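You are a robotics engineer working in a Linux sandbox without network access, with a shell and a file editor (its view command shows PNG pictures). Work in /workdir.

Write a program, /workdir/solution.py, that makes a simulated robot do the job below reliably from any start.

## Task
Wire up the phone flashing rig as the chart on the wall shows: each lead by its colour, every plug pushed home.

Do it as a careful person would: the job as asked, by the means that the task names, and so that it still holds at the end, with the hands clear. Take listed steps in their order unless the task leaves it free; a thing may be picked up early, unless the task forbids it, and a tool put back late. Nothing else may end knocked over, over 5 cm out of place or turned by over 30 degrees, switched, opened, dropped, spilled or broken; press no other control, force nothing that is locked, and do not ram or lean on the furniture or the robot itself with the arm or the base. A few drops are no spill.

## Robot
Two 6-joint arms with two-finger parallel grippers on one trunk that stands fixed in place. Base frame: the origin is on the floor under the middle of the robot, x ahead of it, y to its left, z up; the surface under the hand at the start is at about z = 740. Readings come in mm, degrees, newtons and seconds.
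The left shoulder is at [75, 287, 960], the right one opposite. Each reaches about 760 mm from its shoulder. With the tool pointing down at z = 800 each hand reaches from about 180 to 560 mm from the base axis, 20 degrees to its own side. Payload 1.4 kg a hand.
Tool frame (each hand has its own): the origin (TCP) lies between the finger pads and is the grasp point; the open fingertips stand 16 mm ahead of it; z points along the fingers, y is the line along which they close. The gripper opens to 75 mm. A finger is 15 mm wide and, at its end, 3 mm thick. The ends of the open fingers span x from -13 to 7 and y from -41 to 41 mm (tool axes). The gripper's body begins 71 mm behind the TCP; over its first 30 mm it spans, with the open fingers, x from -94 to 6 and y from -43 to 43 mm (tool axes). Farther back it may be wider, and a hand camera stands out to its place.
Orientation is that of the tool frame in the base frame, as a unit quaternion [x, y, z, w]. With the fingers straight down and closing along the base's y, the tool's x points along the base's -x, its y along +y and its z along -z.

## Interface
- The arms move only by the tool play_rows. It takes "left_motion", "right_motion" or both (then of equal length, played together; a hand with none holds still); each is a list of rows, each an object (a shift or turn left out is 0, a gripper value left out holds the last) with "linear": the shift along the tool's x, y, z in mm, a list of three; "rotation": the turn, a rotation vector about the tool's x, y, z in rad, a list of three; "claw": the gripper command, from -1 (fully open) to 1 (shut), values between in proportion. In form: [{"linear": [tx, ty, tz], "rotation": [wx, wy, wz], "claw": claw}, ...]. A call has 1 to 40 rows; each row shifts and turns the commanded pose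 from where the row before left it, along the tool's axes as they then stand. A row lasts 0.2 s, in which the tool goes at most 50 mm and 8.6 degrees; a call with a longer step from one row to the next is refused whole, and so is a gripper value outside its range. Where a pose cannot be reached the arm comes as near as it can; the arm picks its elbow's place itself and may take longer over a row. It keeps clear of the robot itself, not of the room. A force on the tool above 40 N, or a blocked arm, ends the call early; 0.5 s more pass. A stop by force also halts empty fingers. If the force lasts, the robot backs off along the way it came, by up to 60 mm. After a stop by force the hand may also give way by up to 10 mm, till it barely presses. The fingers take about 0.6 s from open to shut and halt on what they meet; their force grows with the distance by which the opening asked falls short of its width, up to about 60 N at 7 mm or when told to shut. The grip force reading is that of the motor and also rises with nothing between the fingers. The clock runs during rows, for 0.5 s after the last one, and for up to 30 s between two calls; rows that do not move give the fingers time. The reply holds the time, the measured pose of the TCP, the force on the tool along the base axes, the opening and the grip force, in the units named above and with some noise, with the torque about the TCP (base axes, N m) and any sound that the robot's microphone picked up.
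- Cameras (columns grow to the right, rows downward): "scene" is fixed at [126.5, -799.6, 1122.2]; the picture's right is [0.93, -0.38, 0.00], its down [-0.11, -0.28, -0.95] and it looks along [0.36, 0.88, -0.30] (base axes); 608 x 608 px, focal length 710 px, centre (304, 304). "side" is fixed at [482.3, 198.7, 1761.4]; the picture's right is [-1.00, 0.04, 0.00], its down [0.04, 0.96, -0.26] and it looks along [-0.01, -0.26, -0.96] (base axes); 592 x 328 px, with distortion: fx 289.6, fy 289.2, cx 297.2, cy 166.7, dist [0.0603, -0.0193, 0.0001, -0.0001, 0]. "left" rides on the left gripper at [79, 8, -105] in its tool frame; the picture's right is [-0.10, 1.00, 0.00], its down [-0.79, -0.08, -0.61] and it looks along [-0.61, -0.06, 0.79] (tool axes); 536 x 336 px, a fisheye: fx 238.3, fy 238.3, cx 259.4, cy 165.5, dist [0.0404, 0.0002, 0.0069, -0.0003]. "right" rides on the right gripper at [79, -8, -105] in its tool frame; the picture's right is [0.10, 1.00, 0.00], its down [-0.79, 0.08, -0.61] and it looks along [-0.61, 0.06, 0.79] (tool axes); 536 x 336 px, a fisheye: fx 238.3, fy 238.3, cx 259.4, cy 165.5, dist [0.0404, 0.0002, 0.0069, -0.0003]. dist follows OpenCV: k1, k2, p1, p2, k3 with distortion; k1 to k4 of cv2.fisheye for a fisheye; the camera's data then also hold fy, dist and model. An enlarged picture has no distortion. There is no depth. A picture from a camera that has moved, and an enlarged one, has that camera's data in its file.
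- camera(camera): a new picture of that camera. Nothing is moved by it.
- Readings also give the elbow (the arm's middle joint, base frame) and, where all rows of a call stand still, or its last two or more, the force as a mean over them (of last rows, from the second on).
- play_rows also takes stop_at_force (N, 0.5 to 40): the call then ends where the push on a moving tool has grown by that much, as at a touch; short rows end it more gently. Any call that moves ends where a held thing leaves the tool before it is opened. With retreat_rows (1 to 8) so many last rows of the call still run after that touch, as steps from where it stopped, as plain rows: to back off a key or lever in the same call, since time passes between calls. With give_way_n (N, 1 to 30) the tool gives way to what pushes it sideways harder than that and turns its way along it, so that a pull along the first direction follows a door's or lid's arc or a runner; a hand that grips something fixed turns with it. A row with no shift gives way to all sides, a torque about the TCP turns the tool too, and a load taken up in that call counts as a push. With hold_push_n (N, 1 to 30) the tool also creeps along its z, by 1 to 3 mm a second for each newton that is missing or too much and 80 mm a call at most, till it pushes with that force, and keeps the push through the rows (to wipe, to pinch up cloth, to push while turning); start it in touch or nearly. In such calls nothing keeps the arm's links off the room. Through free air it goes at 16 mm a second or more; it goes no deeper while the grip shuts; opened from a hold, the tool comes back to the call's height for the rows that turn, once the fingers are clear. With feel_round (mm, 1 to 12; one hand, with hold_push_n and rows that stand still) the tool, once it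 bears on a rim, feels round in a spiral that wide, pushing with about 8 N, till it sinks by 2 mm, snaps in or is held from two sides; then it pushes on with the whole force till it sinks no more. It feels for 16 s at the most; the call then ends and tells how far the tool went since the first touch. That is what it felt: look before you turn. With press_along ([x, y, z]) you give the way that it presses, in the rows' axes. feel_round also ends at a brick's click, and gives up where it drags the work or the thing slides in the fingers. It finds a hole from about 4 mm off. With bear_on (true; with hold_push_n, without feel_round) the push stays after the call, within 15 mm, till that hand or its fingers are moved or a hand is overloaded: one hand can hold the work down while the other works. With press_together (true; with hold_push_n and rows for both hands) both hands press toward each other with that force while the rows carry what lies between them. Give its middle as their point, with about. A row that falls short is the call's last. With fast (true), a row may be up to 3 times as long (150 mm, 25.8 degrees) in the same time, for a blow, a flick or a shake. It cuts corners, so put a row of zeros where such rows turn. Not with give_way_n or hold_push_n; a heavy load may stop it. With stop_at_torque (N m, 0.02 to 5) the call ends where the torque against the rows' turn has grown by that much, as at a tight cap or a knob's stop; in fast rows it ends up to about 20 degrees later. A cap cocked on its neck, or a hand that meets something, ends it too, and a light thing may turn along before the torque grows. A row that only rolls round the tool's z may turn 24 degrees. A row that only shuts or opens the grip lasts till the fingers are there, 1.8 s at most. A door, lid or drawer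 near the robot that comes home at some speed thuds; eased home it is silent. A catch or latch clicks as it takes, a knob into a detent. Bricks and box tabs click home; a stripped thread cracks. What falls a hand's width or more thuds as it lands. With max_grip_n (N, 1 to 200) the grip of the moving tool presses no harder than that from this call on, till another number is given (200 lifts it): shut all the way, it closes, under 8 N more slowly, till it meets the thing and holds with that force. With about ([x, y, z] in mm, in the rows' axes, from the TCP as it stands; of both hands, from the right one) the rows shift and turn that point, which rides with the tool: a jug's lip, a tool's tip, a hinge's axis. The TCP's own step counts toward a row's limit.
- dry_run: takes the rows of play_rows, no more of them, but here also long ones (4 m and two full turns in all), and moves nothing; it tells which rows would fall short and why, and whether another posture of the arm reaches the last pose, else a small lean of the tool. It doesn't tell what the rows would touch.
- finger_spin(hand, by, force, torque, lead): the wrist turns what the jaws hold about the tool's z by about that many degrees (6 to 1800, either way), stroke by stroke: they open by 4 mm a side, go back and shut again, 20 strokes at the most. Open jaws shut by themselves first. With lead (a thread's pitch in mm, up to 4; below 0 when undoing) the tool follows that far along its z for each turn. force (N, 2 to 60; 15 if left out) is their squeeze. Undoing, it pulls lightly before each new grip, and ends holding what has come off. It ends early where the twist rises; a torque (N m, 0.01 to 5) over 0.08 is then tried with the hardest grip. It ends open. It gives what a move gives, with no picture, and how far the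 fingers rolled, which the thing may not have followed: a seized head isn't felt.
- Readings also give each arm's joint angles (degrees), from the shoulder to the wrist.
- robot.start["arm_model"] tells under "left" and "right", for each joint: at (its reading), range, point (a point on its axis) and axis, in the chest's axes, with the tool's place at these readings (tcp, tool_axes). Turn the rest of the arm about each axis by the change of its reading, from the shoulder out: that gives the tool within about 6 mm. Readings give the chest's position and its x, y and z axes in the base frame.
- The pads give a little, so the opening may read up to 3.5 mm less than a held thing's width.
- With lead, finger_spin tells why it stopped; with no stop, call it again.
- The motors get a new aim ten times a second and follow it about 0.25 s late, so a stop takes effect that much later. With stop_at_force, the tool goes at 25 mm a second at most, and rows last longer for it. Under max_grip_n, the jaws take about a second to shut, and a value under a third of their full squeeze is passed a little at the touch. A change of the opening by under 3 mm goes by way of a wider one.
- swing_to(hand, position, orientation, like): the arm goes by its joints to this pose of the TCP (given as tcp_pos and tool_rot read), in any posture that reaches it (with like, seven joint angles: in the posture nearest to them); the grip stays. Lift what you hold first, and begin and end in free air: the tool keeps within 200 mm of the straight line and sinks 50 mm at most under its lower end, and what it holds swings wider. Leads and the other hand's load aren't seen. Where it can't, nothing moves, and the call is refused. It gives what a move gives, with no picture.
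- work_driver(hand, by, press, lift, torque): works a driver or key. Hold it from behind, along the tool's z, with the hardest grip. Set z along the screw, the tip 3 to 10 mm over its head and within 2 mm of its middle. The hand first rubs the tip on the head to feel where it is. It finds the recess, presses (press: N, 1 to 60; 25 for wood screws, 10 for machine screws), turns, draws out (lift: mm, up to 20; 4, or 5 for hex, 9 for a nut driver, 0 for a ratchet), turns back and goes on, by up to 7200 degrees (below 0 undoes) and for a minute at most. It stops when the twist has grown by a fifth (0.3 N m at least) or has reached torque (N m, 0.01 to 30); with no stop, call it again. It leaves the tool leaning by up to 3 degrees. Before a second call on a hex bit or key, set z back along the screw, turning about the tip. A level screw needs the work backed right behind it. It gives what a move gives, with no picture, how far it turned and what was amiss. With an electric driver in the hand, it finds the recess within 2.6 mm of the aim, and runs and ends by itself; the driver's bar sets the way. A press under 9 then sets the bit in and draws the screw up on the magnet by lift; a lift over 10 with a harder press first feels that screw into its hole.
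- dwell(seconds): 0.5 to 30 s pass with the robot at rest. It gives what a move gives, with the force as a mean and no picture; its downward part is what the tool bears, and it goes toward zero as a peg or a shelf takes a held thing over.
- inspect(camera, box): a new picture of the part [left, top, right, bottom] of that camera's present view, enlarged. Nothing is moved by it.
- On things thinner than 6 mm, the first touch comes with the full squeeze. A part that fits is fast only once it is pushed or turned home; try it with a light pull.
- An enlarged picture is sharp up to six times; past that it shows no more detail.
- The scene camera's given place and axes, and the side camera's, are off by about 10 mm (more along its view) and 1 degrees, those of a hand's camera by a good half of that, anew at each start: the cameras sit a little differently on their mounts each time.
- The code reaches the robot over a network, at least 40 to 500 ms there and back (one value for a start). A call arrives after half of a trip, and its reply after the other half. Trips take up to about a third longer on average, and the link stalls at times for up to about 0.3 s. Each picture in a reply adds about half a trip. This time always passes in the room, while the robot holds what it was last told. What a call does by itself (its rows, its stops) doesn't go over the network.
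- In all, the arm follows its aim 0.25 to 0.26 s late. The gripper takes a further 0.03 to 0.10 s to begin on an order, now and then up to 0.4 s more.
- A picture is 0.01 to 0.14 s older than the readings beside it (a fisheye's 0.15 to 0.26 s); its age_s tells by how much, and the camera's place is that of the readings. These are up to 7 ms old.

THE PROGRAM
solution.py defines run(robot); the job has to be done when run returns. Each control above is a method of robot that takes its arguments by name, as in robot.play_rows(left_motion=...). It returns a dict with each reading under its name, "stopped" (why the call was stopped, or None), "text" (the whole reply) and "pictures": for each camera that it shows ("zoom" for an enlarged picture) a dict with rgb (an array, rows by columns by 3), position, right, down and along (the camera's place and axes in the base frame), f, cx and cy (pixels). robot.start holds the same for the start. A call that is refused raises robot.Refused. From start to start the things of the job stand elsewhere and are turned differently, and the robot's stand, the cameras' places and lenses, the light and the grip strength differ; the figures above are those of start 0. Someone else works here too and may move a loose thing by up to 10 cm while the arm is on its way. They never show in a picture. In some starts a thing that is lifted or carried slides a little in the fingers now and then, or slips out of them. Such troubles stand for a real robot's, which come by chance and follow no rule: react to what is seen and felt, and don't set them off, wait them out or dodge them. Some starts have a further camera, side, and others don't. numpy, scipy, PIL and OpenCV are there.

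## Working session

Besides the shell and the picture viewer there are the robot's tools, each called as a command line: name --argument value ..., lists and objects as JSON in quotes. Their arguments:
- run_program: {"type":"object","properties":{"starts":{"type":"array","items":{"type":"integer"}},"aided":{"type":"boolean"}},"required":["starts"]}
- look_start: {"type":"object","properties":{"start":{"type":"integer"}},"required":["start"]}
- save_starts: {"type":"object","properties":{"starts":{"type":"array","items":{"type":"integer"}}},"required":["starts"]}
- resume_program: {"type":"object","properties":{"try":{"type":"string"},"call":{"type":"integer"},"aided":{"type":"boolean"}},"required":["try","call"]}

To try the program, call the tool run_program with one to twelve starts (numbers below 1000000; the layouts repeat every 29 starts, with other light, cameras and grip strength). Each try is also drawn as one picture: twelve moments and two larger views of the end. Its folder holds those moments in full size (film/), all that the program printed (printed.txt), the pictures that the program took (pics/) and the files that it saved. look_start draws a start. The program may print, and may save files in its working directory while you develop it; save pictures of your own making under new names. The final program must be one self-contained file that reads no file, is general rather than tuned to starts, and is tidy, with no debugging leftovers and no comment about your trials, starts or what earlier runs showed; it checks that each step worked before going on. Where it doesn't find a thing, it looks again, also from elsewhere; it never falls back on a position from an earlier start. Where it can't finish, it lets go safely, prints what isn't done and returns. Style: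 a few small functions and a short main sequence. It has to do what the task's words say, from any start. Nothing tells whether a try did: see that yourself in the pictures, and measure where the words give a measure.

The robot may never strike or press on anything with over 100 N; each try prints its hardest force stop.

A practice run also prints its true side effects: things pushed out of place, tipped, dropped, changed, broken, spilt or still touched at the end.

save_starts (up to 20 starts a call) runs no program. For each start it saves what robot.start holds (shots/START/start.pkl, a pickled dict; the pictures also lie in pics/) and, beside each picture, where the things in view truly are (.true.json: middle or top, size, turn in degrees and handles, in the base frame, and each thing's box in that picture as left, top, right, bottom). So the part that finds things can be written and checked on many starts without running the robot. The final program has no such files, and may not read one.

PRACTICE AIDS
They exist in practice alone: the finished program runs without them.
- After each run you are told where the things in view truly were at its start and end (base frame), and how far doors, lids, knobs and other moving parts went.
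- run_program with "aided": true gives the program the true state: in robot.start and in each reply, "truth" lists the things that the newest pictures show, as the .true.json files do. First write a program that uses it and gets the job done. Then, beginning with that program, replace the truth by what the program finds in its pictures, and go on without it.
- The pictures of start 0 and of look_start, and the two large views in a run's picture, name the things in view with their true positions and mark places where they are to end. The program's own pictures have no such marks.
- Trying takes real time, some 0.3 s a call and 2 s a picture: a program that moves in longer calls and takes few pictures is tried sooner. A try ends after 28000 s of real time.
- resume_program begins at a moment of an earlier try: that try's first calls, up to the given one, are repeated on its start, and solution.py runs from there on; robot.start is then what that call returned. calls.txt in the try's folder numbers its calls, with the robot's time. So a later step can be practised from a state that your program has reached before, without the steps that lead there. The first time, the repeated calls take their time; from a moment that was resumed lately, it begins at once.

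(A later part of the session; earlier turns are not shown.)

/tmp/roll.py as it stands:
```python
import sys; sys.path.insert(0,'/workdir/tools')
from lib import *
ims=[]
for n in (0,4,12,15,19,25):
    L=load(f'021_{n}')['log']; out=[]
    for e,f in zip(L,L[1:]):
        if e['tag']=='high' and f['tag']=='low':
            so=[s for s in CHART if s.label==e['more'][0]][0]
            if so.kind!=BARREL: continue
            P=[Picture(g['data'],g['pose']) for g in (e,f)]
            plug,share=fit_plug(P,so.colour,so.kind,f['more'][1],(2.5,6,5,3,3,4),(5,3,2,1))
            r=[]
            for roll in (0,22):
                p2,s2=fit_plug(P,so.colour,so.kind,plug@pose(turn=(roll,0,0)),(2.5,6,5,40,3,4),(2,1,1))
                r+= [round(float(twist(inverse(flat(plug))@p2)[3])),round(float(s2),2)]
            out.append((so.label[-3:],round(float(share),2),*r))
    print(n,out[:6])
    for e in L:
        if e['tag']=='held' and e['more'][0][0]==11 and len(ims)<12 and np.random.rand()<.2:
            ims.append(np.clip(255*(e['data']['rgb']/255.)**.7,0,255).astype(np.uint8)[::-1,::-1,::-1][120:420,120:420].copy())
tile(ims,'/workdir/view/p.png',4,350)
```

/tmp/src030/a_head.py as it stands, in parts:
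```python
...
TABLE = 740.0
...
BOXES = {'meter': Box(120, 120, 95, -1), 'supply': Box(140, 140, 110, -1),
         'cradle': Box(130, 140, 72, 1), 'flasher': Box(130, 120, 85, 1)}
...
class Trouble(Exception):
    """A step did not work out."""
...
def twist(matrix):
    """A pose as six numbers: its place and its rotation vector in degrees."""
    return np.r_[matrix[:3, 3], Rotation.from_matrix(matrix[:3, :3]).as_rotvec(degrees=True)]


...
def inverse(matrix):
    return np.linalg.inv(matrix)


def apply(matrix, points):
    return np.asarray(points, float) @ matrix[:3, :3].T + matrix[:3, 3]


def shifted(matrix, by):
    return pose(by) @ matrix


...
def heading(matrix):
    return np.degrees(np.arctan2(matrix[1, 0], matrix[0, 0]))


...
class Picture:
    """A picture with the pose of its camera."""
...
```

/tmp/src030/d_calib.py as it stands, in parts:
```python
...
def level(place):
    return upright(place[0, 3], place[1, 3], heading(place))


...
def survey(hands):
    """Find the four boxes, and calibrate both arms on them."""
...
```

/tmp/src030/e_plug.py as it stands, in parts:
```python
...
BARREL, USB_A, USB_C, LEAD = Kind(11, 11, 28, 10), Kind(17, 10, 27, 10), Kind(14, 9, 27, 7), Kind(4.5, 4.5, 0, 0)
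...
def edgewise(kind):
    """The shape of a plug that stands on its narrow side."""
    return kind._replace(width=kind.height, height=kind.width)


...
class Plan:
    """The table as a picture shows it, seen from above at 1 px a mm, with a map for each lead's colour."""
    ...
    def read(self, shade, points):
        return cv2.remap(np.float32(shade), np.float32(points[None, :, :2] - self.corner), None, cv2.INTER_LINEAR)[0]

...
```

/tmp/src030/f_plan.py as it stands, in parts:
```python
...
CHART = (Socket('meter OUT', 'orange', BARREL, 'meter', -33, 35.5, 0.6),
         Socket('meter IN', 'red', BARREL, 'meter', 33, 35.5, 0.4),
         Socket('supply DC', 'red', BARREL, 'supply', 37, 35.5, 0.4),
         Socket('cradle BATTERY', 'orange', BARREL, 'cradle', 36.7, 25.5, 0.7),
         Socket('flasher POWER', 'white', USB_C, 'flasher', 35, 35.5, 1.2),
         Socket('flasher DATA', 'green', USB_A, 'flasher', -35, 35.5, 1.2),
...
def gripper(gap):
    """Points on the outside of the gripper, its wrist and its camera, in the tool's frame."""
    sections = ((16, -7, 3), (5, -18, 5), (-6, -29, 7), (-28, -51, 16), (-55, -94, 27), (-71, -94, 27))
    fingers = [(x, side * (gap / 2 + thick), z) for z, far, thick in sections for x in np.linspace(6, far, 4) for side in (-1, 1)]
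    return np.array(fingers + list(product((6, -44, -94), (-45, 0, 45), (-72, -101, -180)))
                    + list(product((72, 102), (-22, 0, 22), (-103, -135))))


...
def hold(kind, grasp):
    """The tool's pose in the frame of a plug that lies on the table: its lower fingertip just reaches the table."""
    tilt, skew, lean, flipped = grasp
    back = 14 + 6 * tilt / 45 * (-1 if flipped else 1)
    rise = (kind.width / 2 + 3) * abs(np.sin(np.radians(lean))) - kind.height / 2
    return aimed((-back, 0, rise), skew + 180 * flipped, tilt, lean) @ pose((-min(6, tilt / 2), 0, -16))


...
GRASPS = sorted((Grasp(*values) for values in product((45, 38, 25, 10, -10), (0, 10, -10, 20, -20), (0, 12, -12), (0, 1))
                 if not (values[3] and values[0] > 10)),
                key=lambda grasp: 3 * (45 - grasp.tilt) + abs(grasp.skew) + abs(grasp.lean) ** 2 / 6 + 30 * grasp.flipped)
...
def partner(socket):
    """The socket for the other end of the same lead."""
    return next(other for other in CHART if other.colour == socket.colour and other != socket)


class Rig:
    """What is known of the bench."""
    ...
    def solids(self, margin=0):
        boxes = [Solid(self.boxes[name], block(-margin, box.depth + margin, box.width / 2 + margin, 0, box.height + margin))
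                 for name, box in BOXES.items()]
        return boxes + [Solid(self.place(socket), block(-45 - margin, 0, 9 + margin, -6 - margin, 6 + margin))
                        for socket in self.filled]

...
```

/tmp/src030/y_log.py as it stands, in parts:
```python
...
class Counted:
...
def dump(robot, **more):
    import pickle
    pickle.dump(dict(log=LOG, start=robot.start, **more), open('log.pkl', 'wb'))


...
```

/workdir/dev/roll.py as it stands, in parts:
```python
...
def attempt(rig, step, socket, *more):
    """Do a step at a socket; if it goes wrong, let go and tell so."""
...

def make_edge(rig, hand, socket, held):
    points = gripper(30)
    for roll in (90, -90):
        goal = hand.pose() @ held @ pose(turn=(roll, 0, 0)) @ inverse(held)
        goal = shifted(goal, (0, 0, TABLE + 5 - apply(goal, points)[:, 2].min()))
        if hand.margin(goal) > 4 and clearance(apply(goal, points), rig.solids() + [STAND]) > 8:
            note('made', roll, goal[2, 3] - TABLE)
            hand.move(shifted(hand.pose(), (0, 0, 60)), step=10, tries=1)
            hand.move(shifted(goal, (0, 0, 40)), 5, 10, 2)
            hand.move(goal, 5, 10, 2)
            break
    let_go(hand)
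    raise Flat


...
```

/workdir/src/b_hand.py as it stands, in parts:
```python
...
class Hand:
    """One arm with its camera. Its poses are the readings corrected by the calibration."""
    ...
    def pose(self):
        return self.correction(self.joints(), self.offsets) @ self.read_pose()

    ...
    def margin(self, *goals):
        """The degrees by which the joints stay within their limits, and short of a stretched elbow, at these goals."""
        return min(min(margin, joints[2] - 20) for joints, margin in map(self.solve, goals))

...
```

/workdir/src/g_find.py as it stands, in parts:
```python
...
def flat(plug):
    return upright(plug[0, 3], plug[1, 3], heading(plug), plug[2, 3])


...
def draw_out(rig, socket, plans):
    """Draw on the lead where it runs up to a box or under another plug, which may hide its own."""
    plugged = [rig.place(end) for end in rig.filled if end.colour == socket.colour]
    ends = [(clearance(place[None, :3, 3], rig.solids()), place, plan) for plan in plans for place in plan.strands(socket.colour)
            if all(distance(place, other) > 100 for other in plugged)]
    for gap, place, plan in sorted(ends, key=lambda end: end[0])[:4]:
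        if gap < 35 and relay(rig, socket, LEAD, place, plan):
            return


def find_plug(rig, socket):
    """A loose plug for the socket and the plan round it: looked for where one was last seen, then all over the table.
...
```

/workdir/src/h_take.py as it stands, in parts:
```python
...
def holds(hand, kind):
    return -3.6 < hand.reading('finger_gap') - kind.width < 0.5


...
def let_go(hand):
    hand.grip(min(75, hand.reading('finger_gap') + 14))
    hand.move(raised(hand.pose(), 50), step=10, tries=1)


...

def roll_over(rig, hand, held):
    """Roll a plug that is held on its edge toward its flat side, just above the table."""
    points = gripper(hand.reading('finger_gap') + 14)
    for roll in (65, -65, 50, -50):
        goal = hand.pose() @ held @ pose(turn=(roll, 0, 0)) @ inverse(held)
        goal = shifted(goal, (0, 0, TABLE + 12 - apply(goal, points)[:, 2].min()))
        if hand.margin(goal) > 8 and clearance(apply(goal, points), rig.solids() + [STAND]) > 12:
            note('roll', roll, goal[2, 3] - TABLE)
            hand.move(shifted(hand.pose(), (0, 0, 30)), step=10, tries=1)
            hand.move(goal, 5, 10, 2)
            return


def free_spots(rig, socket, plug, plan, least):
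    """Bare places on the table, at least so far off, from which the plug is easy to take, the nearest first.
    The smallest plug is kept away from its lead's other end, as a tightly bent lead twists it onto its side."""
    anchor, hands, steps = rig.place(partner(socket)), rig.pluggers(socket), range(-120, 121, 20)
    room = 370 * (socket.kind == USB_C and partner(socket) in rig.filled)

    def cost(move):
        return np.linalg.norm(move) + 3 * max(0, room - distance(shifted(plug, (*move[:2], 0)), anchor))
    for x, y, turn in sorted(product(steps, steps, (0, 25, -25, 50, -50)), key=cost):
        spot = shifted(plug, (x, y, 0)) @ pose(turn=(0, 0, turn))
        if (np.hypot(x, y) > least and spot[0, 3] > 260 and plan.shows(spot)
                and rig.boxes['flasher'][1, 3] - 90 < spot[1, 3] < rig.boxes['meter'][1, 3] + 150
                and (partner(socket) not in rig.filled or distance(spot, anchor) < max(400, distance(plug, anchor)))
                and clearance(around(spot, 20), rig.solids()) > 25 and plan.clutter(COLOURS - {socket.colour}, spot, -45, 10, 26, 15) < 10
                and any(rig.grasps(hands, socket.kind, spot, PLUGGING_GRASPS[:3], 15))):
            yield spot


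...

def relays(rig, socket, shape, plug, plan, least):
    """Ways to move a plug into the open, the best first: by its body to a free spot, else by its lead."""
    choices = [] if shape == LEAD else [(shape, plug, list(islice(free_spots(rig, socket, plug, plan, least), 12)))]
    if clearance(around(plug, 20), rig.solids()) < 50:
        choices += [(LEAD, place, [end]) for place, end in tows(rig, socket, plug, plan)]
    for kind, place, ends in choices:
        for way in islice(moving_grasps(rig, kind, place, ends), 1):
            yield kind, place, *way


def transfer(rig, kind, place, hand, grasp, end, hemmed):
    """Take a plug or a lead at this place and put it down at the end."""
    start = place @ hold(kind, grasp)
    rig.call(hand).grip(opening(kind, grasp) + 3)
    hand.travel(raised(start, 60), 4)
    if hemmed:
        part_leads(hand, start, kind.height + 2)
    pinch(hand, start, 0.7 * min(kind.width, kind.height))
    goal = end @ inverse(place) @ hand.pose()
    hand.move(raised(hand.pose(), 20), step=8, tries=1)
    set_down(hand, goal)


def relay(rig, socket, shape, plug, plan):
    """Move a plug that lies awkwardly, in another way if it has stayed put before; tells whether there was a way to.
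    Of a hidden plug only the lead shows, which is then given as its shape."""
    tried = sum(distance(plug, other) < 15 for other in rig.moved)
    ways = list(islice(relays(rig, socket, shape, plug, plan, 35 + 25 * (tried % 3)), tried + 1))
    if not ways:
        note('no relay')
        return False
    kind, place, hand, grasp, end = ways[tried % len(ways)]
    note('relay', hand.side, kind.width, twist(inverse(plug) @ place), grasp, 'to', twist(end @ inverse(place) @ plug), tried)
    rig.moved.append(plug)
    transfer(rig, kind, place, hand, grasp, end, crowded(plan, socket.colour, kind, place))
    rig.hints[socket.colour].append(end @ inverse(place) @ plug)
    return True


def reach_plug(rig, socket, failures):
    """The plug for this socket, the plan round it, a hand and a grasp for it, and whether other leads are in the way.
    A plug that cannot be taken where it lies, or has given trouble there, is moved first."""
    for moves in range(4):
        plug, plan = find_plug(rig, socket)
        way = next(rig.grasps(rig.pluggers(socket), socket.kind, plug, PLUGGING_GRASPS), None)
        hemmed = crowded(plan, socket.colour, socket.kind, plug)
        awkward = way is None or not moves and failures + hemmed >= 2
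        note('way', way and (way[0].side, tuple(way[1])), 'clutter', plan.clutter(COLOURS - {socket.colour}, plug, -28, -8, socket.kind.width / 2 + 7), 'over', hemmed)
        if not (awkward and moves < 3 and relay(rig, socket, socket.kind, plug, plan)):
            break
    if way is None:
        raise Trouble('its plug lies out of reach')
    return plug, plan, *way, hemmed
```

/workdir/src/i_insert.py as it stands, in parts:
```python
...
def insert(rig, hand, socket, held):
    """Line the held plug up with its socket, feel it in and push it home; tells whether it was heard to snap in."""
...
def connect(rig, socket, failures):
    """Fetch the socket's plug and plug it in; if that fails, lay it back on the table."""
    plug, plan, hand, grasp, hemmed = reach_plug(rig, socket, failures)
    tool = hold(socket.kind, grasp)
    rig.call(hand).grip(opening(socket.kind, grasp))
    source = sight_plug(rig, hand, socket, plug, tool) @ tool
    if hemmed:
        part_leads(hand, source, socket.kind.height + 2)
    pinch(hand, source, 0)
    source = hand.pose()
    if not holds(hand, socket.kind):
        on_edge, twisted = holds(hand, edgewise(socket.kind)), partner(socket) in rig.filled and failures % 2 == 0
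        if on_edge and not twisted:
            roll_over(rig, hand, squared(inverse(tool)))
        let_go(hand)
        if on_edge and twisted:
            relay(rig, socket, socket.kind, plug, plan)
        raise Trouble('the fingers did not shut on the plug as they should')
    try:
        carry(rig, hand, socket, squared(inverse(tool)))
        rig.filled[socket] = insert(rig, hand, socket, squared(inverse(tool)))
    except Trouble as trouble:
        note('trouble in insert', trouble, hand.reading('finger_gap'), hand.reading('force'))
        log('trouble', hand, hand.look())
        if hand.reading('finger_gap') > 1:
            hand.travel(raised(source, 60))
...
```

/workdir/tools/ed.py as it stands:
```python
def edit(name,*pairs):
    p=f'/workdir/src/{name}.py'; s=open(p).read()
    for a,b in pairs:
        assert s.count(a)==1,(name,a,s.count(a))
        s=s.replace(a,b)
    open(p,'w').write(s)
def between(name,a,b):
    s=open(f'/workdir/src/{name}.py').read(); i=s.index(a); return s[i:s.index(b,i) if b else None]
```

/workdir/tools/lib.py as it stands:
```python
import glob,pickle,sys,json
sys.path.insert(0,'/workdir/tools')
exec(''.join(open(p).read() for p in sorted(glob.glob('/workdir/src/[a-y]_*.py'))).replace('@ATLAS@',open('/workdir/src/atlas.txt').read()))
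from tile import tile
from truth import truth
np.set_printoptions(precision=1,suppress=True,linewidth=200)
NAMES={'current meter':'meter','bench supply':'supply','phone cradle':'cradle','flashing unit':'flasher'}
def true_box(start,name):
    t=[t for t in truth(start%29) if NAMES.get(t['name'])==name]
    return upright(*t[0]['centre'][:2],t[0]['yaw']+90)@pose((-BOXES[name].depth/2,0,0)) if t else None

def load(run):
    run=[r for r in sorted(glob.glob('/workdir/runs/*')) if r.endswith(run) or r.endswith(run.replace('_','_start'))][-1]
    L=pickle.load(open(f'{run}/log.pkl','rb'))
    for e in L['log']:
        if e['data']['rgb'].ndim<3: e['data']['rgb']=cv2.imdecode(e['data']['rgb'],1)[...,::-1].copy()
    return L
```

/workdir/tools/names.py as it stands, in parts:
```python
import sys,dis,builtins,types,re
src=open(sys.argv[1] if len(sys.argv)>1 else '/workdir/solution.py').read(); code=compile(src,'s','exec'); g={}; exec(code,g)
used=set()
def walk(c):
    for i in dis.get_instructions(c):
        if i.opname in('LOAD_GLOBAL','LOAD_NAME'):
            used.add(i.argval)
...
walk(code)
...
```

run_program --starts '[103,113,104,108]'

```text
start 103: the program ran to its end; ended at 901 s after 652 calls; force stops 0; side effects: none; picture: runs/034_start103/film.png
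truly, at the start (base frame, mm): red lead middle [428.0, 158.0, 742.0]; red plug middle [387.0, 401.0, 745.0], turned 9.0 degrees; red plug middle [463.0, -86.0, 745.0], turned -171.0 degrees; orange lead middle [363.0, 33.0, 746.0]; orange plug middle [424.0, 271.0, 745.0], turned 161.0 degrees; orange plug middle [295.0, -204.0, 745.0], turned -21.0 degrees; white lead middle [414.0, -68.0, 742.0]; white plug middle [406.0, 178.0, 745.0], turned 2.0 degrees; white plug middle [417.0, -312.0, 744.0], turned -180.0 degrees; green lead middle [327.0, 51.0, 742.0]; green plug middle [316.0, 295.0, 744.0], turned 3.0 degrees; green plug middle [340.0, -196.0, 745.0], turned -178.0 degrees; bench supply middle [559.0, 85.0, 795.0], turned -90.0 degrees; current meter middle [563.0, 241.0, 788.0], turned -90.0 degrees; phone cradle middle [559.0, -90.0, 776.0], turned -90.0 degrees; flashing unit middle [546.0, -257.0, 783.0], turned -87.0 degrees
truly, at the end (base frame, mm): red lead middle [426.0, 158.0, 742.0]; red plug middle [387.0, 401.0, 746.0], turned 8.0 degrees; red plug middle [463.0, -86.0, 746.0], turned -171.0 degrees; orange lead middle [328.0, 64.0, 744.0]; orange plug middle [417.0, 258.0, 746.0], turned -71.0 degrees; orange plug middle [320.0, -180.0, 746.0], turned 174.0 degrees; white lead middle [349.0, -26.0, 742.0]; white plug middle [354.0, 211.0, 745.0], turned -29.0 degrees; white plug middle [410.0, -261.0, 744.0], turned -163.0 degrees; green lead middle [316.0, 43.0, 742.0]; green plug middle [316.0, 288.0, 744.0], turned 0.0 degrees; green plug middle [354.0, -196.0, 745.0], turned -150.0 degrees; flashing unit middle [546.0, -257.0, 783.0], turned -87.0 degrees; phone cradle middle [559.0, -90.0, 776.0], turned -90.0 degrees; current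 meter middle [563.0, 241.0, 788.0], turned -90.0 degrees; bench supply middle [559.0, 85.0, 795.0], turned -90.0 degrees
dev time limit

start 113: the program ran to its end; ended at 903 s after 582 calls; force stops 0; side effects: none; picture: runs/034_start113/film.png
truly, at the start (base frame, mm): red lead middle [480.0, 167.0, 742.0]; red plug middle [473.0, 413.0, 745.0], turned 2.0 degrees; red plug middle [487.0, -80.0, 745.0], turned -178.0 degrees; orange lead middle [373.0, 202.0, 743.0]; orange plug middle [402.0, 446.0, 745.0], turned 0.0 degrees; orange plug middle [343.0, -43.0, 745.0], turned 173.0 degrees; white lead middle [402.0, 135.0, 743.0]; white plug middle [358.0, 374.0, 745.0], turned 10.0 degrees; white plug middle [457.0, -99.0, 746.0], turned -174.0 degrees; green lead middle [435.0, 18.0, 743.0]; green plug middle [405.0, 257.0, 744.0], turned 21.0 degrees; green plug middle [460.0, -227.0, 745.0], turned -173.0 degrees; bench supply middle [601.0, 181.0, 795.0], turned -96.0 degrees; current meter middle [590.0, 343.0, 788.0], turned -85.0 degrees; phone cradle middle [594.0, 10.0, 776.0], turned -90.0 degrees
truly, at the end (base frame, mm): red lead middle [482.0, 167.0, 742.0]; red plug middle [472.0, 414.0, 746.0], turned 1.0 degrees; red plug middle [510.0, -78.0, 746.0], turned -173.0 degrees; orange lead middle [385.0, 202.0, 743.0]; orange plug middle [405.0, 447.0, 746.0], turned 3.0 degrees; orange plug middle [345.0, -42.0, 746.0], turned 165.0 degrees; white lead middle [391.0, 128.0, 743.0]; white plug middle [353.0, 372.0, 745.0], turned 8.0 degrees; white plug middle [428.0, -114.0, 744.0], turned -160.0 degrees; green lead middle [416.0, 25.0, 743.0]; green plug middle [415.0, 265.0, 744.0], turned -15.0 degrees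; green plug middle [460.0, -216.0, 745.0], turned -170.0 degrees; current meter middle [590.0, 343.0, 788.0], turned -85.0 degrees; bench supply middle [601.0, 181.0, 795.0], turned -96.0 degrees; flashing unit middle [582.0, -145.0, 782.0], turned -86.0 degrees; phone cradle middle [594.0, 10.0, 776.0], turned -90.0 degrees
dev time limit

start 104: the program ran to its end; ended at 902 s after 523 calls; force stops 0; side effects: none; picture: runs/034_start104/film.png
truly, at the start (base frame, mm): red lead middle [446.0, 13.0, 742.0]; red plug middle [444.0, 260.0, 745.0], turned 1.0 degrees; red plug middle [449.0, -234.0, 745.0], turned -179.0 degrees; orange lead middle [351.0, 159.0, 743.0]; orange plug middle [385.0, 402.0, 745.0], turned -9.0 degrees; orange plug middle [261.0, -61.0, 746.0], turned 131.0 degrees; white lead middle [418.0, -77.0, 742.0]; white plug middle [412.0, 170.0, 745.0], turned 1.0 degrees; white plug middle [424.0, -322.0, 744.0], turned -179.0 degrees; green lead middle [306.0, -25.0, 742.0]; green plug middle [322.0, 210.0, 744.0], turned -21.0 degrees; green plug middle [289.0, -262.0, 745.0], turned 163.0 degrees; bench supply middle [559.0, 85.0, 795.0], turned -90.0 degrees; current meter middle [556.0, 261.0, 788.0], turned -79.0 degrees; phone cradle middle [536.0, -88.0, 776.0], turned -86.0 degrees; flashing unit middle [559.0, -253.0, 783.0], turned -93.0 degrees
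truly, at the end (base frame, mm): red lead middle [446.0, 13.0, 742.0]; red plug middle [444.0, 260.0, 745.0], turned 1.0 degrees; red plug middle [449.0, -234.0, 745.0], turned -179.0 degrees; orange lead middle [350.0, 160.0, 743.0]; orange plug middle [385.0, 402.0, 746.0], turned -9.0 degrees; orange plug middle [260.0, -62.0, 746.0], turned 138.0 degrees; white lead middle [418.0, -78.0, 742.0]; white plug middle [408.0, 169.0, 745.0], turned 3.0 degrees; white plug middle [422.0, -323.0, 744.0], turned -179.0 degrees; green lead middle [304.0, -39.0, 742.0]; green plug middle [316.0, 206.0, 744.0], turned -3.0 degrees; green plug middle [320.0, -284.0, 745.0], turned -166.0 degrees; flashing unit middle [559.0, -253.0, 783.0], turned -93.0 degrees; phone cradle middle [536.0, -88.0, 776.0], turned -86.0 degrees; current meter middle [556.0, 261.0, 788.0], turned -79.0 degrees; bench supply middle [559.0, 85.0, 795.0], turned -90.0 degrees
dev time limit

start 108: the program ran to its end; ended at 902 s after 523 calls; force stops 0; side effects: none; picture: runs/034_start108/film.png
truly, at the start (base frame, mm): red lead middle [485.0, 54.0, 742.0]; red plug middle [487.0, 301.0, 745.0], turned -1.0 degrees; red plug middle [483.0, -193.0, 745.0], turned 179.0 degrees; orange lead middle [417.0, -3.0, 744.0]; orange plug middle [433.0, 243.0, 745.0], turned -1.0 degrees; orange plug middle [380.0, -248.0, 745.0], turned 165.0 degrees; white lead middle [427.0, -81.0, 742.0]; white plug middle [390.0, 163.0, 745.0], turned 6.0 degrees; white plug middle [477.0, -320.0, 744.0], turned -170.0 degrees; green lead middle [426.0, -241.0, 742.0]; green plug middle [362.0, -4.0, 744.0], turned 15.0 degrees; green plug middle [489.0, -479.0, 745.0], turned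 -165.0 degrees; phone cradle middle [602.0, -196.0, 776.0], turned -93.0 degrees; flashing unit middle [601.0, -368.0, 783.0], turned -94.0 degrees; bench supply middle [593.0, -11.0, 795.0], turned -91.0 degrees; current meter middle [595.0, 165.0, 788.0], turned -85.0 degrees
truly, at the end (base frame, mm): red lead middle [485.0, 54.0, 742.0]; red plug middle [487.0, 301.0, 745.0], turned -1.0 degrees; red plug middle [483.0, -193.0, 745.0], turned 179.0 degrees; orange lead middle [417.0, -3.0, 744.0]; orange plug middle [433.0, 243.0, 746.0], turned -1.0 degrees; orange plug middle [381.0, -248.0, 746.0], turned 165.0 degrees; white lead middle [423.0, -79.0, 742.0]; white plug middle [370.0, 161.0, 745.0], turned 12.0 degrees; white plug middle [475.0, -319.0, 744.0], turned -168.0 degrees; green lead middle [427.0, -242.0, 742.0]; green plug middle [366.0, -4.0, 744.0], turned 13.0 degrees; green plug middle [495.0, -479.0, 745.0], turned -163.0 degrees; flashing unit middle [601.0, -368.0, 783.0], turned -94.0 degrees; phone cradle middle [602.0, -196.0, 776.0], turned -93.0 degrees; current meter middle [595.0, 165.0, 788.0], turned -85.0 degrees
dev time limit
```

```bash
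cd /workdir; for s in 103 113 104 108; do echo "## $s"; sed -E 's/\[(cp)?[0-9]+( \w+)?\] //g' runs/034_start$s/notes.txt | awk '/^=====/{printf "| %s ", $3} /^gap/{printf "g%s ", $2} /^made/{printf "MADE%s ", $2} /^roll/{printf "roll%s ", $2} /^relay/{printf "relay "} /^TROUBLE/{printf "!%s ", $3} /^HEARD/{printf "%s ", $3} /^STOP/{printf "STOP "}'; echo; done
```

```text
## 103
| DATA g15.8 | DATA g15.9 | POWER g12.5 | POWER g12.0 | PHONE g12.3 | PHONE g12.2 | USB g15.9 | USB g0.1 !fingers | USB relay g16.9 g15.7 | DATA g15.9 | DATA g16.1 | POWER g12.4 | POWER g12.3 | PHONE g12.2 | PHONE g12.1 | USB g15.8 | USB g15.7 | DATA g16.0 | DATA g15.5 | POWER 
## 113
| DATA g15.7 | DATA g15.8 | POWER g0.2 !fingers | POWER relay g12.2 g12.2 | POWER g12.2 | PHONE g12.2 | PHONE g12.5 | USB g16.0 | USB g15.7 | DATA g15.9 | DATA g15.8 | POWER g12.1 | POWER g12.3 | PHONE g12.4 | PHONE g12.2 | USB g15.9 | USB 
## 104
| DATA relay g15.7 g16.0 | DATA g15.7 | POWER g12.4 | POWER g12.5 | PHONE g12.3 | PHONE g12.4 | USB g15.8 | USB g15.7 | DATA g15.8 | DATA g16.2 | POWER g12.3 | POWER g12.1 | PHONE g12.5 | PHONE g12.2 | USB g15.7 | USB g15.6 | DATA g15.6 | DATA 
## 108
| DATA g15.4 | DATA g15.7 | POWER g12.4 | POWER g12.5 | PHONE g12.1 | PHONE g12.2 | USB g15.9 | USB g15.7 | DATA g15.8 | DATA g15.7 | POWER g12.3 | POWER g12.2 | PHONE g12.4 | PHONE g12.1 | USB g15.7 | USB g0.0 !fingers | USB g16.0 | DATA g15.6 | DATA 
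```

```bash
cd /workdir && cat > /tmp/rl.py <<'EOF'
import sys; sys.path.insert(0,'/workdir/tools')
from lib import *
D=load('034_108'); L=D['log']
class R: start=D['start']
hands=Hand(R,'left'),Hand(R,'right')
print(hands[0].limits.T)
for e in [e for e in L if e['tag']=='down'][:8:2]+[e for e in load('034_104')['log'] if e['tag']=='down'][1:9:2]:
    hand=hands[e['side']=='right']; held=inverse(hold(USB_C,GRASPS[0])); out=[]
    for roll in (90,65,50,35,-35,-50,-65,-90):
        goal=e['true']@held@pose(turn=(roll,0,0))@inverse(held)
        goal=shifted(goal,(0,0,TABLE+12-apply(goal,gripper(25))[:,2].min()))
        out.append(f"{roll}:{hand.margin(goal):.0f}/{goal[2,3]-TABLE:.0f}")
    print(e['side'],e['true'][:2,3],round(heading(e['true']@held)),*out)
EOF
python3 /tmp/rl.py; for s in 103 113 108; do grep -B8 "^gap 0" runs/034_start$s/notes.txt | cut -c1-170 | grep -E "found|examine|down|way"; done
```

```text
[[-148.  -88.    2.  -88.    2. -118.]
 [ 173.  118.  175.   88.  178.  118.]]
right [ 506.  -449.7] -73 90:-28/57 65:1/33 50:25/34 35:44/34 -35:10/34 -50:-90/34 -65:-90/33 -90:-90/58
right [ 492.1 -291.6] -77 90:-35/58 65:4/33 50:28/34 35:28/34 -35:-90/34 -50:-90/34 -65:-90/33 -90:-90/57
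right [375.6   1.3] 107 90:-90/57 65:-90/33 50:-90/34 35:3/34 -35:38/34 -50:22/34 -65:-6/33 -90:-38/57
right [395.9 173.4] 97 90:-90/58 65:-90/33 50:-90/34 35:-90/34 -35:62/34 -50:44/34 -65:25/33 -90:-0/57
right [ 317.5 -272. ] -68 90:-93/57 65:-61/33 50:-9/34 35:4/34 -35:22/34 -50:5/34 -65:-12/33 -90:-40/57
right [ 421.6 -314.5] -89 90:-50/57 65:6/33 50:11/34 35:10/34 -35:-8/34 -50:-90/34 -65:-90/33 -90:-90/57
right [321.1 196.4] 84 90:3/57 65:10/33 50:28/34 35:41/34 -35:62/34 -50:49/34 -65:33/33 -90:5/57
right [414.4 157. ] 91 90:-90/58 65:-90/33 50:-90/34 35:-90/34 -35:62/34 -50:44/34 -65:26/33 -90:1/57
```

```bash
cd /workdir && cat > /tmp/e3.py <<'EOF'
import sys; sys.path.insert(0,'/workdir/tools')
from ed import *
edit('h_take',(between('h_take','def roll_over','def free_spots'),''),
('''def relays(rig, socket, shape, plug, plan, least):
    """Ways to move a plug into the open, the best first: by its body to a free spot, else by its lead."""
    choices = [] if shape == LEAD else [(shape, plug, list(islice(free_spots(rig, socket, plug, plan, least), 12)))]
''','''def relays(rig, socket, plug, plan, least, rolls):
    """Ways to move a plug into the open, the best first: by its body to a free spot, else by its lead."""
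    spots = product(islice(free_spots(rig, socket, plug, plan, least), 12), rolls)
    choices = [(socket.kind, plug, [spot @ pose((0, 0, 0.4 * abs(roll)), (roll, 0, 0)) for spot, roll in spots])]
'''),
('''def relay(rig, socket, shape, plug, plan):
    """Move a plug that lies awkwardly, in another way if it has stayed put before; tells whether there was a way to.
    Of a hidden plug only the lead shows, which is then given as its shape."""
''','''def relay(rig, socket, plug, plan, rolls=(0,)):
    """Move a plug that lies awkwardly, in another way if it has stayed put before; tells whether there was a way to.
    Its body is put down rolled by one of these angles; with none, only its lead is taken."""
'''),
("relays(rig, socket, shape, plug, plan, 35 + 25 * (tried % 3))","relays(rig, socket, plug, plan, 35 + 25 * (tried % 3), rolls)"),
("relay(rig, socket, socket.kind, plug, plan)):","relay(rig, socket, plug, plan)):"))
edit('g_find',("relay(rig, socket, LEAD, place, plan)","relay(rig, socket, place, plan, rolls=())"))
edit('i_insert',
(between('i_insert',"        on_edge, twisted =","        raise Trouble('the fingers did not"),
"""        on_edge, twisted = holds(hand, edgewise(socket.kind)), partner(socket) in rig.filled and failures % 2 == 0
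        let_go(hand)
        if on_edge:
            relay(rig, socket, plug, plan, (0,) if twisted else (55, -55))
"""))
s=open('/workdir/dev/roll.py').read()
s=s[:s.index('def make_edge')]+'''def make_edge(rig, socket):
    plug, plan = find_plug(rig, socket)
    relay(rig, socket, plug, plan, (85, -85))


def run(robot):
    global carry
    robot = Counted(robot)
    robot.limit = 800
    carry = stop_carry
    hands = Hand(robot, 'left'), Hand(robot, 'right')
    try:
        rig = Rig(hands, survey(hands))
        for socket in [CHART[i] for i in (5, 4, 6, 7)] * 5:
            attempt(rig, make_edge, socket)
            try:
                for failures in range(5):
                    attempt(rig, connect, socket, failures)
            except Flat:
                pass
    except (Trouble, TimeoutError) as trouble:
        print(trouble)
    finally:
        dump(robot, cal=[(h.mount, h.offsets) for h in hands])
'''
open('/workdir/dev/roll.py','w').write(s)
EOF
python3 /tmp/e3.py; cat > /tmp/rl.py <<'EOF'
import sys; sys.path.insert(0,'/workdir/tools')
from lib import *
import lib,time
for run in ('034_108','034_104','034_103','034_113'):
    D=load(run); L=D['log']
    class R: start=D['start']
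    hands=Hand(R,'left'),Hand(R,'right')
    boxes={k:level([e for e in L if e['tag'] in('panel','sight') and e['more'][0]==k and e['more'][1] is not None][-1]['more'][1]) for k in BOXES}
    rig=Rig(hands,boxes); done=set()
    for i,e in enumerate(L):
        if e['tag']=='examine' and L[i+1]['tag']=='high' and e['more'][0] not in done:
            done.add(e['more'][0]); sock=[s for s in CHART if s.label==e['more'][0]][0]; plug=flat(e['more'][1])
            o=[x for x in L[:i] if x['tag']=='over'][-1]
            plan=Plan(Picture(o['data'],o['pose']),rig.solids(6),(400,o['pose'][1,3]),(220,220)); out=[]
            for rolls in ((55,-55),(85,-85)):
                t=time.time(); w=next(relays(rig,sock,plug,plan,35,rolls),None)
                out.append(w and (w[0].width,w[2].side,tuple(w[3]),twist(inverse(plug)@w[4]).round().tolist(),round(time.time()-t,1)))
            print(run,sock.label[-5:],*out)
EOF
python3 /tmp/rl.py; for s in 103 113 108; do grep -B8 "gap 0\." runs/034_start$s/notes.txt | cut -c1-170 | grep -E "found|examine|down|way"; done
```

```text
034_108  DATA (17, 'right', (25, 0, 0, 0), [-44.0, -7.0, 22.0, 55.0, 0.0, 0.0], 0.6) (17, 'right', (25, -10, 0, 0), [-38.0, 12.0, 34.0, 79.0, 37.0, 40.0], 3.4)
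034_108 POWER (14, 'right', (25, 0, 0, 0), [-39.0, 8.0, 22.0, 55.0, -0.0, 0.0], 0.9) (14, 'right', (25, -20, 0, 0), [7.0, -63.0, 34.0, 79.0, 37.0, 40.0], 2.2)
034_108 PHONE (14, 'right', (25, 0, 0, 0), [-63.0, -2.0, 22.0, -54.0, 12.0, -23.0], 1.7) (14, 'right', (25, 10, 0, 0), [-82.0, 4.0, 34.0, -79.0, 37.0, -40.0], 1.9)
034_108 y USB (17, 'left', (25, -20, 0, 0), [40.0, -6.0, 22.0, -55.0, 0.0, 0.0], 0.9) None
[63 part] down [ 1.9 -0.   2.5  0.1  0.  -0. ] [-1.7, -1.6, 0.7]
[64 down] gap 15.9 [-0.9, -1.1, 1.6]
[66 examine] examine left [(0.48, 14), (0.74, 17), (0.2, 17)] [399.5 186.3 745.6   0.1  -0.6  92.3]
way ('right', (45, 0, 0, 0)) clutter 52 over True
[67 high] [68 low] found [11.4 -2.5 -0.6] guess [401.9 191.8 748.6] fit [401.4 189.8 748.6   0.5  -0.5  92.9] 0.65
[69 part] down [-7.3 -1.4 -2.2 -0.2 -0.7 -0. ] [1.7, 0.1, 6.1]
[70 down] gap 0.1 [-1.2, -0.2, 3.9]
[31 down] gap 15.8 [-1.2, -0.8, 3.5]
[33 examine] examine right [(0.82, 14), (0.46, 17), (-0.11, 14)] [ 465.4 -116.8  743.1    1.1   -1.   -82.3]
way ('right', (38, 20, 0, 0)) clutter 62 over True
[34 high] [35 low] found [ 1.2 -0.4  1.4] guess [ 464.6 -116.9  745.4] fit [ 463.2 -116.3  745.4   -1.    -0.1  -82.6] 0.76
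[36 part] down [ 0.6  0.6  0.5 -0.   0.  -0.1] [-0.5, -0.2, 2.7]
[37 down] gap 0.2 [-0.1, 1.4, 1.7]
down [-0.4 -0.3  0.2 -0.1 -0.1  0.1] [-3.1, -3.8, 3.4]
[99 down] gap 15.7 [-1.9, -2.0, 2.9]
[101 examine] examine left [(0.34, 14), (0.81, 17), (0.27, 17)] [388.4 194.  745.6   0.3  -1.5  97.1]
way ('right', (45, 0, 0, 0)) clutter 0 over True
[102 high] [103 low] found [17.7 -6.8 -0.6] guess [393.9 206.5 748.5] fit [394.2 202.5 750.2   2.2  -1.1  96.8] 0.59
[104 part] down [-11.8  -3.7  -3.8   0.3  -1.6  -0.5] [0.5, 1.4, 4.2]
[105 down] gap 0.0 [-0.5, -1.4, 3.0]Traceback (most recent call last):
  File "/tmp/rl.py", line 11, in <module>
    if e['tag']=='examine' and L[i+1]['tag']=='high' and e['more'][0] not in done:
                               ~^^^^^
IndexError: list index out of range
```

```bash
cd /workdir && python3 tools/pick.py 4 330 034_103:67,68,69,70 034_113:34,35,36,37 034_108:102,103,104,105; grep -A6 "103 low" runs/034_start108/notes.txt | cut -c1-200;  grep -A4 "68 low" runs/034_start103/notes.txt | cut -c1-200
```

```text
[102 high] [103 low] found [17.7 -6.8 -0.6] guess [393.9 206.5 748.5] fit [394.2 202.5 750.2   2.2  -1.1  96.8] 0.59
part [-9.2 -0.3 -8.3  0.  -0.   0. ] [-0.3, 0.3, 1.7]
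[104 part] down [-11.8  -3.7  -3.8   0.3  -1.6  -0.5] [0.5, 1.4, 4.2]
[105 down] gap 0.0 [-0.5, -1.4, 3.0]
TROUBLE the fingers did not shut on the plug as they should
===== supply USB t=817.0 real=1021 cpu=108
[107 examine] examine left [(0.42, 14), (0.91, 17), (0.27, 17)] [364.9 190.7 746.1   0.6  -1.4 103.4]
[67 high] [68 low] found [11.4 -2.5 -0.6] guess [401.9 191.8 748.6] fit [401.4 189.8 748.6   0.5  -0.5  92.9] 0.65
part [-9.   0.7 -8.2 -0.1  0.1  0. ] [-3.1, -1.9, 1.6]
[69 part] down [-7.3 -1.4 -2.2 -0.2 -0.7 -0. ] [1.7, 0.1, 6.1]
[70 down] gap 0.1 [-1.2, -0.2, 3.9]
TROUBLE the fingers did not shut on the plug as they should
```

View /workdir/view/p.png

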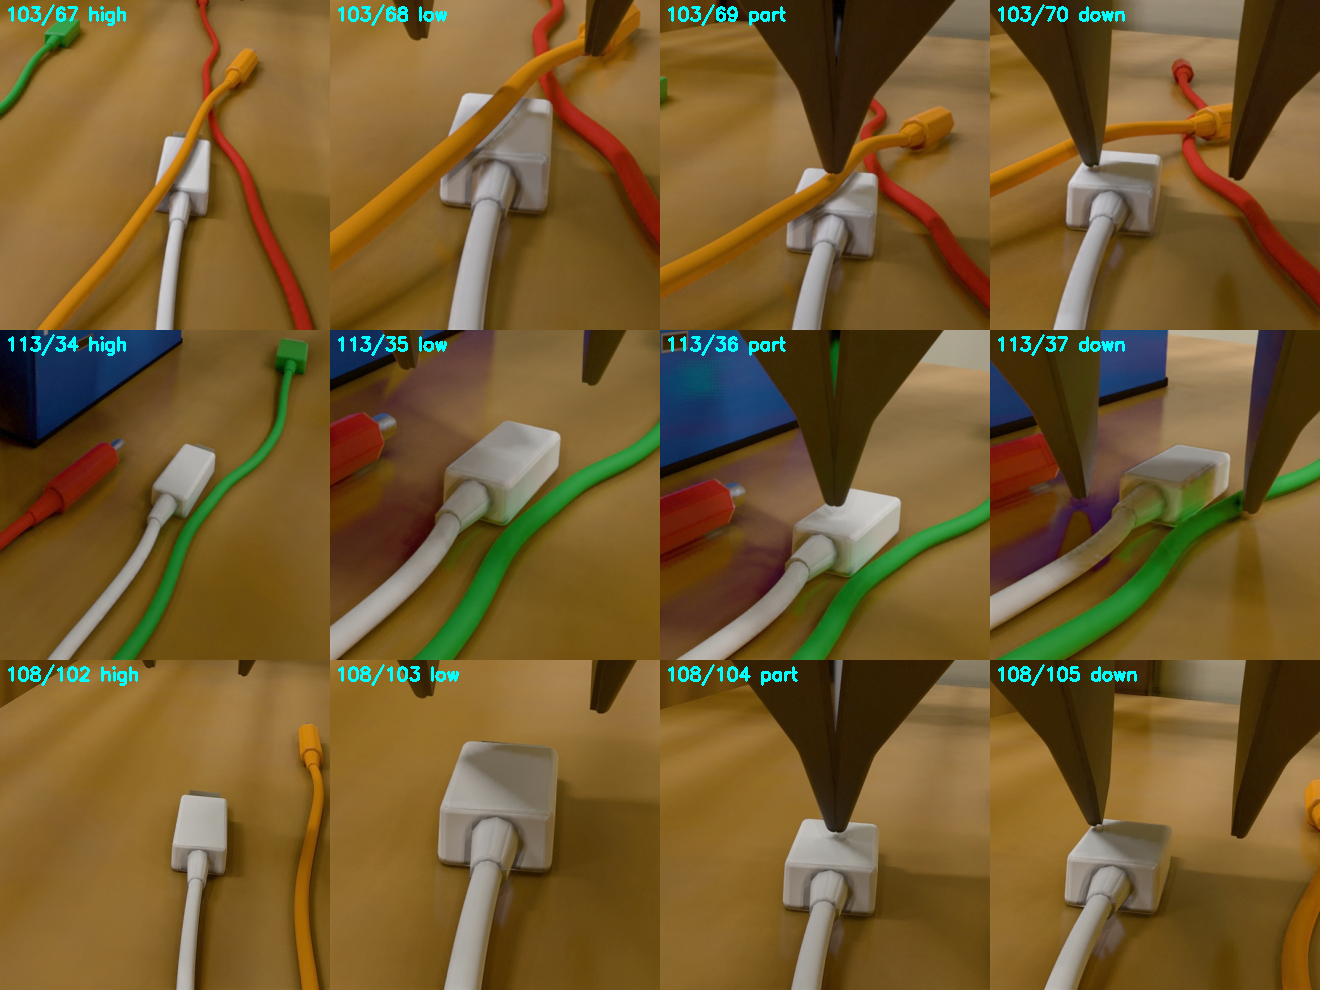

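```bash
cd /workdir && sed -i 's/socket.kind.height + 2)/socket.kind.height + 3)/' src/i_insert.py && sed -i 's/start, kind.height + 2)/start, kind.height + 3)/' src/h_take.py && python3 tools/names.py; python3 tools/build.py dev/roll.py
```

```text
unused: ['checkpoint', 'restore']
```

run_program --starts '[103,104,108]'

```text
start 103: the program ran to its end; ended at 802 s after 542 calls; force stops 0; side effects: none; picture: runs/035_start103/film.png
truly, at the start (base frame, mm): red lead middle [428.0, 158.0, 742.0]; red plug middle [387.0, 401.0, 745.0], turned 9.0 degrees; red plug middle [463.0, -86.0, 745.0], turned -171.0 degrees; orange lead middle [363.0, 33.0, 746.0]; orange plug middle [424.0, 271.0, 745.0], turned 161.0 degrees; orange plug middle [295.0, -204.0, 745.0], turned -21.0 degrees; white lead middle [414.0, -68.0, 742.0]; white plug middle [406.0, 178.0, 745.0], turned 2.0 degrees; white plug middle [417.0, -312.0, 744.0], turned -180.0 degrees; green lead middle [327.0, 51.0, 742.0]; green plug middle [316.0, 295.0, 744.0], turned 3.0 degrees; green plug middle [340.0, -196.0, 745.0], turned -178.0 degrees; bench supply middle [559.0, 85.0, 795.0], turned -90.0 degrees; current meter middle [563.0, 241.0, 788.0], turned -90.0 degrees; phone cradle middle [559.0, -90.0, 776.0], turned -90.0 degrees; flashing unit middle [546.0, -257.0, 783.0], turned -87.0 degrees
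truly, at the end (base frame, mm): red lead middle [431.0, 159.0, 742.0]; red plug middle [387.0, 401.0, 746.0], turned 9.0 degrees; red plug middle [463.0, -85.0, 746.0], turned -172.0 degrees; orange lead middle [354.0, 46.0, 744.0]; orange plug middle [414.0, 283.0, 746.0], turned -8.0 degrees; orange plug middle [280.0, -188.0, 746.0], turned 164.0 degrees; white lead middle [415.0, -65.0, 742.0]; white plug middle [415.0, 182.0, 745.0], turned 2.0 degrees; white plug middle [412.0, -310.0, 744.0], turned -179.0 degrees; green lead middle [314.0, -4.0, 742.0]; green plug middle [318.0, 241.0, 744.0], turned 4.0 degrees; green plug middle [335.0, -247.0, 745.0], turned -158.0 degrees; flashing unit middle [546.0, -257.0, 783.0], turned -87.0 degrees; phone cradle middle [560.0, -90.0, 776.0], turned -90.0 degrees; current meter middle [563.0, 241.0, 788.0], turned -90.0 degrees; bench supply middle [559.0, 89.0, 795.0], turned -90.0 degrees
dev time limit

start 104: the program ran to its end; ended at 803 s after 433 calls; force stops 0; side effects: none; picture: runs/035_start104/film.png
truly, at the start (base frame, mm): red lead middle [446.0, 13.0, 742.0]; red plug middle [444.0, 260.0, 745.0], turned 1.0 degrees; red plug middle [449.0, -234.0, 745.0], turned -179.0 degrees; orange lead middle [351.0, 159.0, 743.0]; orange plug middle [385.0, 402.0, 745.0], turned -9.0 degrees; orange plug middle [261.0, -61.0, 746.0], turned 131.0 degrees; white lead middle [418.0, -77.0, 742.0]; white plug middle [412.0, 170.0, 745.0], turned 1.0 degrees; white plug middle [424.0, -322.0, 744.0], turned -179.0 degrees; green lead middle [306.0, -25.0, 742.0]; green plug middle [322.0, 210.0, 744.0], turned -21.0 degrees; green plug middle [289.0, -262.0, 745.0], turned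 163.0 degrees; bench supply middle [559.0, 85.0, 795.0], turned -90.0 degrees; current meter middle [556.0, 261.0, 788.0], turned -79.0 degrees; phone cradle middle [536.0, -88.0, 776.0], turned -86.0 degrees; flashing unit middle [559.0, -253.0, 783.0], turned -93.0 degrees
truly, at the end (base frame, mm): red lead middle [446.0, 13.0, 742.0]; red plug middle [444.0, 260.0, 745.0], turned 1.0 degrees; red plug middle [449.0, -234.0, 746.0], turned -179.0 degrees; orange lead middle [347.0, 161.0, 743.0]; orange plug middle [385.0, 402.0, 746.0], turned -9.0 degrees; orange plug middle [259.0, -65.0, 746.0], turned 146.0 degrees; white lead middle [396.0, -103.0, 743.0]; white plug middle [280.0, 83.0, 746.0], turned 56.0 degrees; white plug middle [367.0, -328.0, 744.0], turned 160.0 degrees; green lead middle [284.0, -41.0, 742.0]; green plug middle [223.0, 195.0, 744.0], turned 8.0 degrees; green plug middle [321.0, -281.0, 745.0], turned 176.0 degrees; flashing unit middle [559.0, -253.0, 783.0], turned -93.0 degrees; current meter middle [556.0, 261.0, 788.0], turned -79.0 degrees; phone cradle middle [536.0, -88.0, 776.0], turned -86.0 degrees; bench supply middle [560.0, 86.0, 795.0], turned -90.0 degrees
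dev time limit

start 108: the program ran to its end; ended at 802 s after 460 calls; force stops 2, the hardest at 40 N; side effects: none; picture: runs/035_start108/film.png
truly, at the start (base frame, mm): red lead middle [485.0, 54.0, 742.0]; red plug middle [487.0, 301.0, 745.0], turned -1.0 degrees; red plug middle [483.0, -193.0, 745.0], turned 179.0 degrees; orange lead middle [417.0, -3.0, 744.0]; orange plug middle [433.0, 243.0, 745.0], turned -1.0 degrees; orange plug middle [380.0, -248.0, 745.0], turned 165.0 degrees; white lead middle [427.0, -81.0, 742.0]; white plug middle [390.0, 163.0, 745.0], turned 6.0 degrees; white plug middle [477.0, -320.0, 744.0], turned -170.0 degrees; green lead middle [426.0, -241.0, 742.0]; green plug middle [362.0, -4.0, 744.0], turned 15.0 degrees; green plug middle [489.0, -479.0, 745.0], turned -165.0 degrees; phone cradle middle [602.0, -196.0, 776.0], turned -93.0 degrees; flashing unit middle [601.0, -368.0, 783.0], turned -94.0 degrees; bench supply middle [593.0, -11.0, 795.0], turned -91.0 degrees; current meter middle [595.0, 165.0, 788.0], turned -85.0 degrees
truly, at the end (base frame, mm): red lead middle [485.0, 54.0, 742.0]; red plug middle [487.0, 301.0, 745.0], turned -1.0 degrees; red plug middle [483.0, -193.0, 746.0], turned 179.0 degrees; orange lead middle [415.0, -10.0, 743.0]; orange plug middle [432.0, 236.0, 746.0], turned -1.0 degrees; orange plug middle [380.0, -253.0, 746.0], turned 168.0 degrees; white lead middle [414.0, -33.0, 742.0]; white plug middle [384.0, 210.0, 745.0], turned 12.0 degrees; white plug middle [391.0, -269.0, 744.0], turned 155.0 degrees; green lead middle [226.0, -121.0, 718.0]; green plug middle [291.0, -38.0, 745.0], turned -77.0 degrees; green plug middle [377.0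, -100.0, 745.0], turned -54.0 degrees; bench supply middle [593.0, -11.0, 795.0], turned -91.0 degrees; phone cradle middle [602.0, -196.0, 776.0], turned -93.0 degrees; current meter middle [595.0, 165.0, 788.0], turned -85.0 degrees; flashing unit middle [601.0, -368.0, 783.0], turned -94.0 degrees
dev time limit
```

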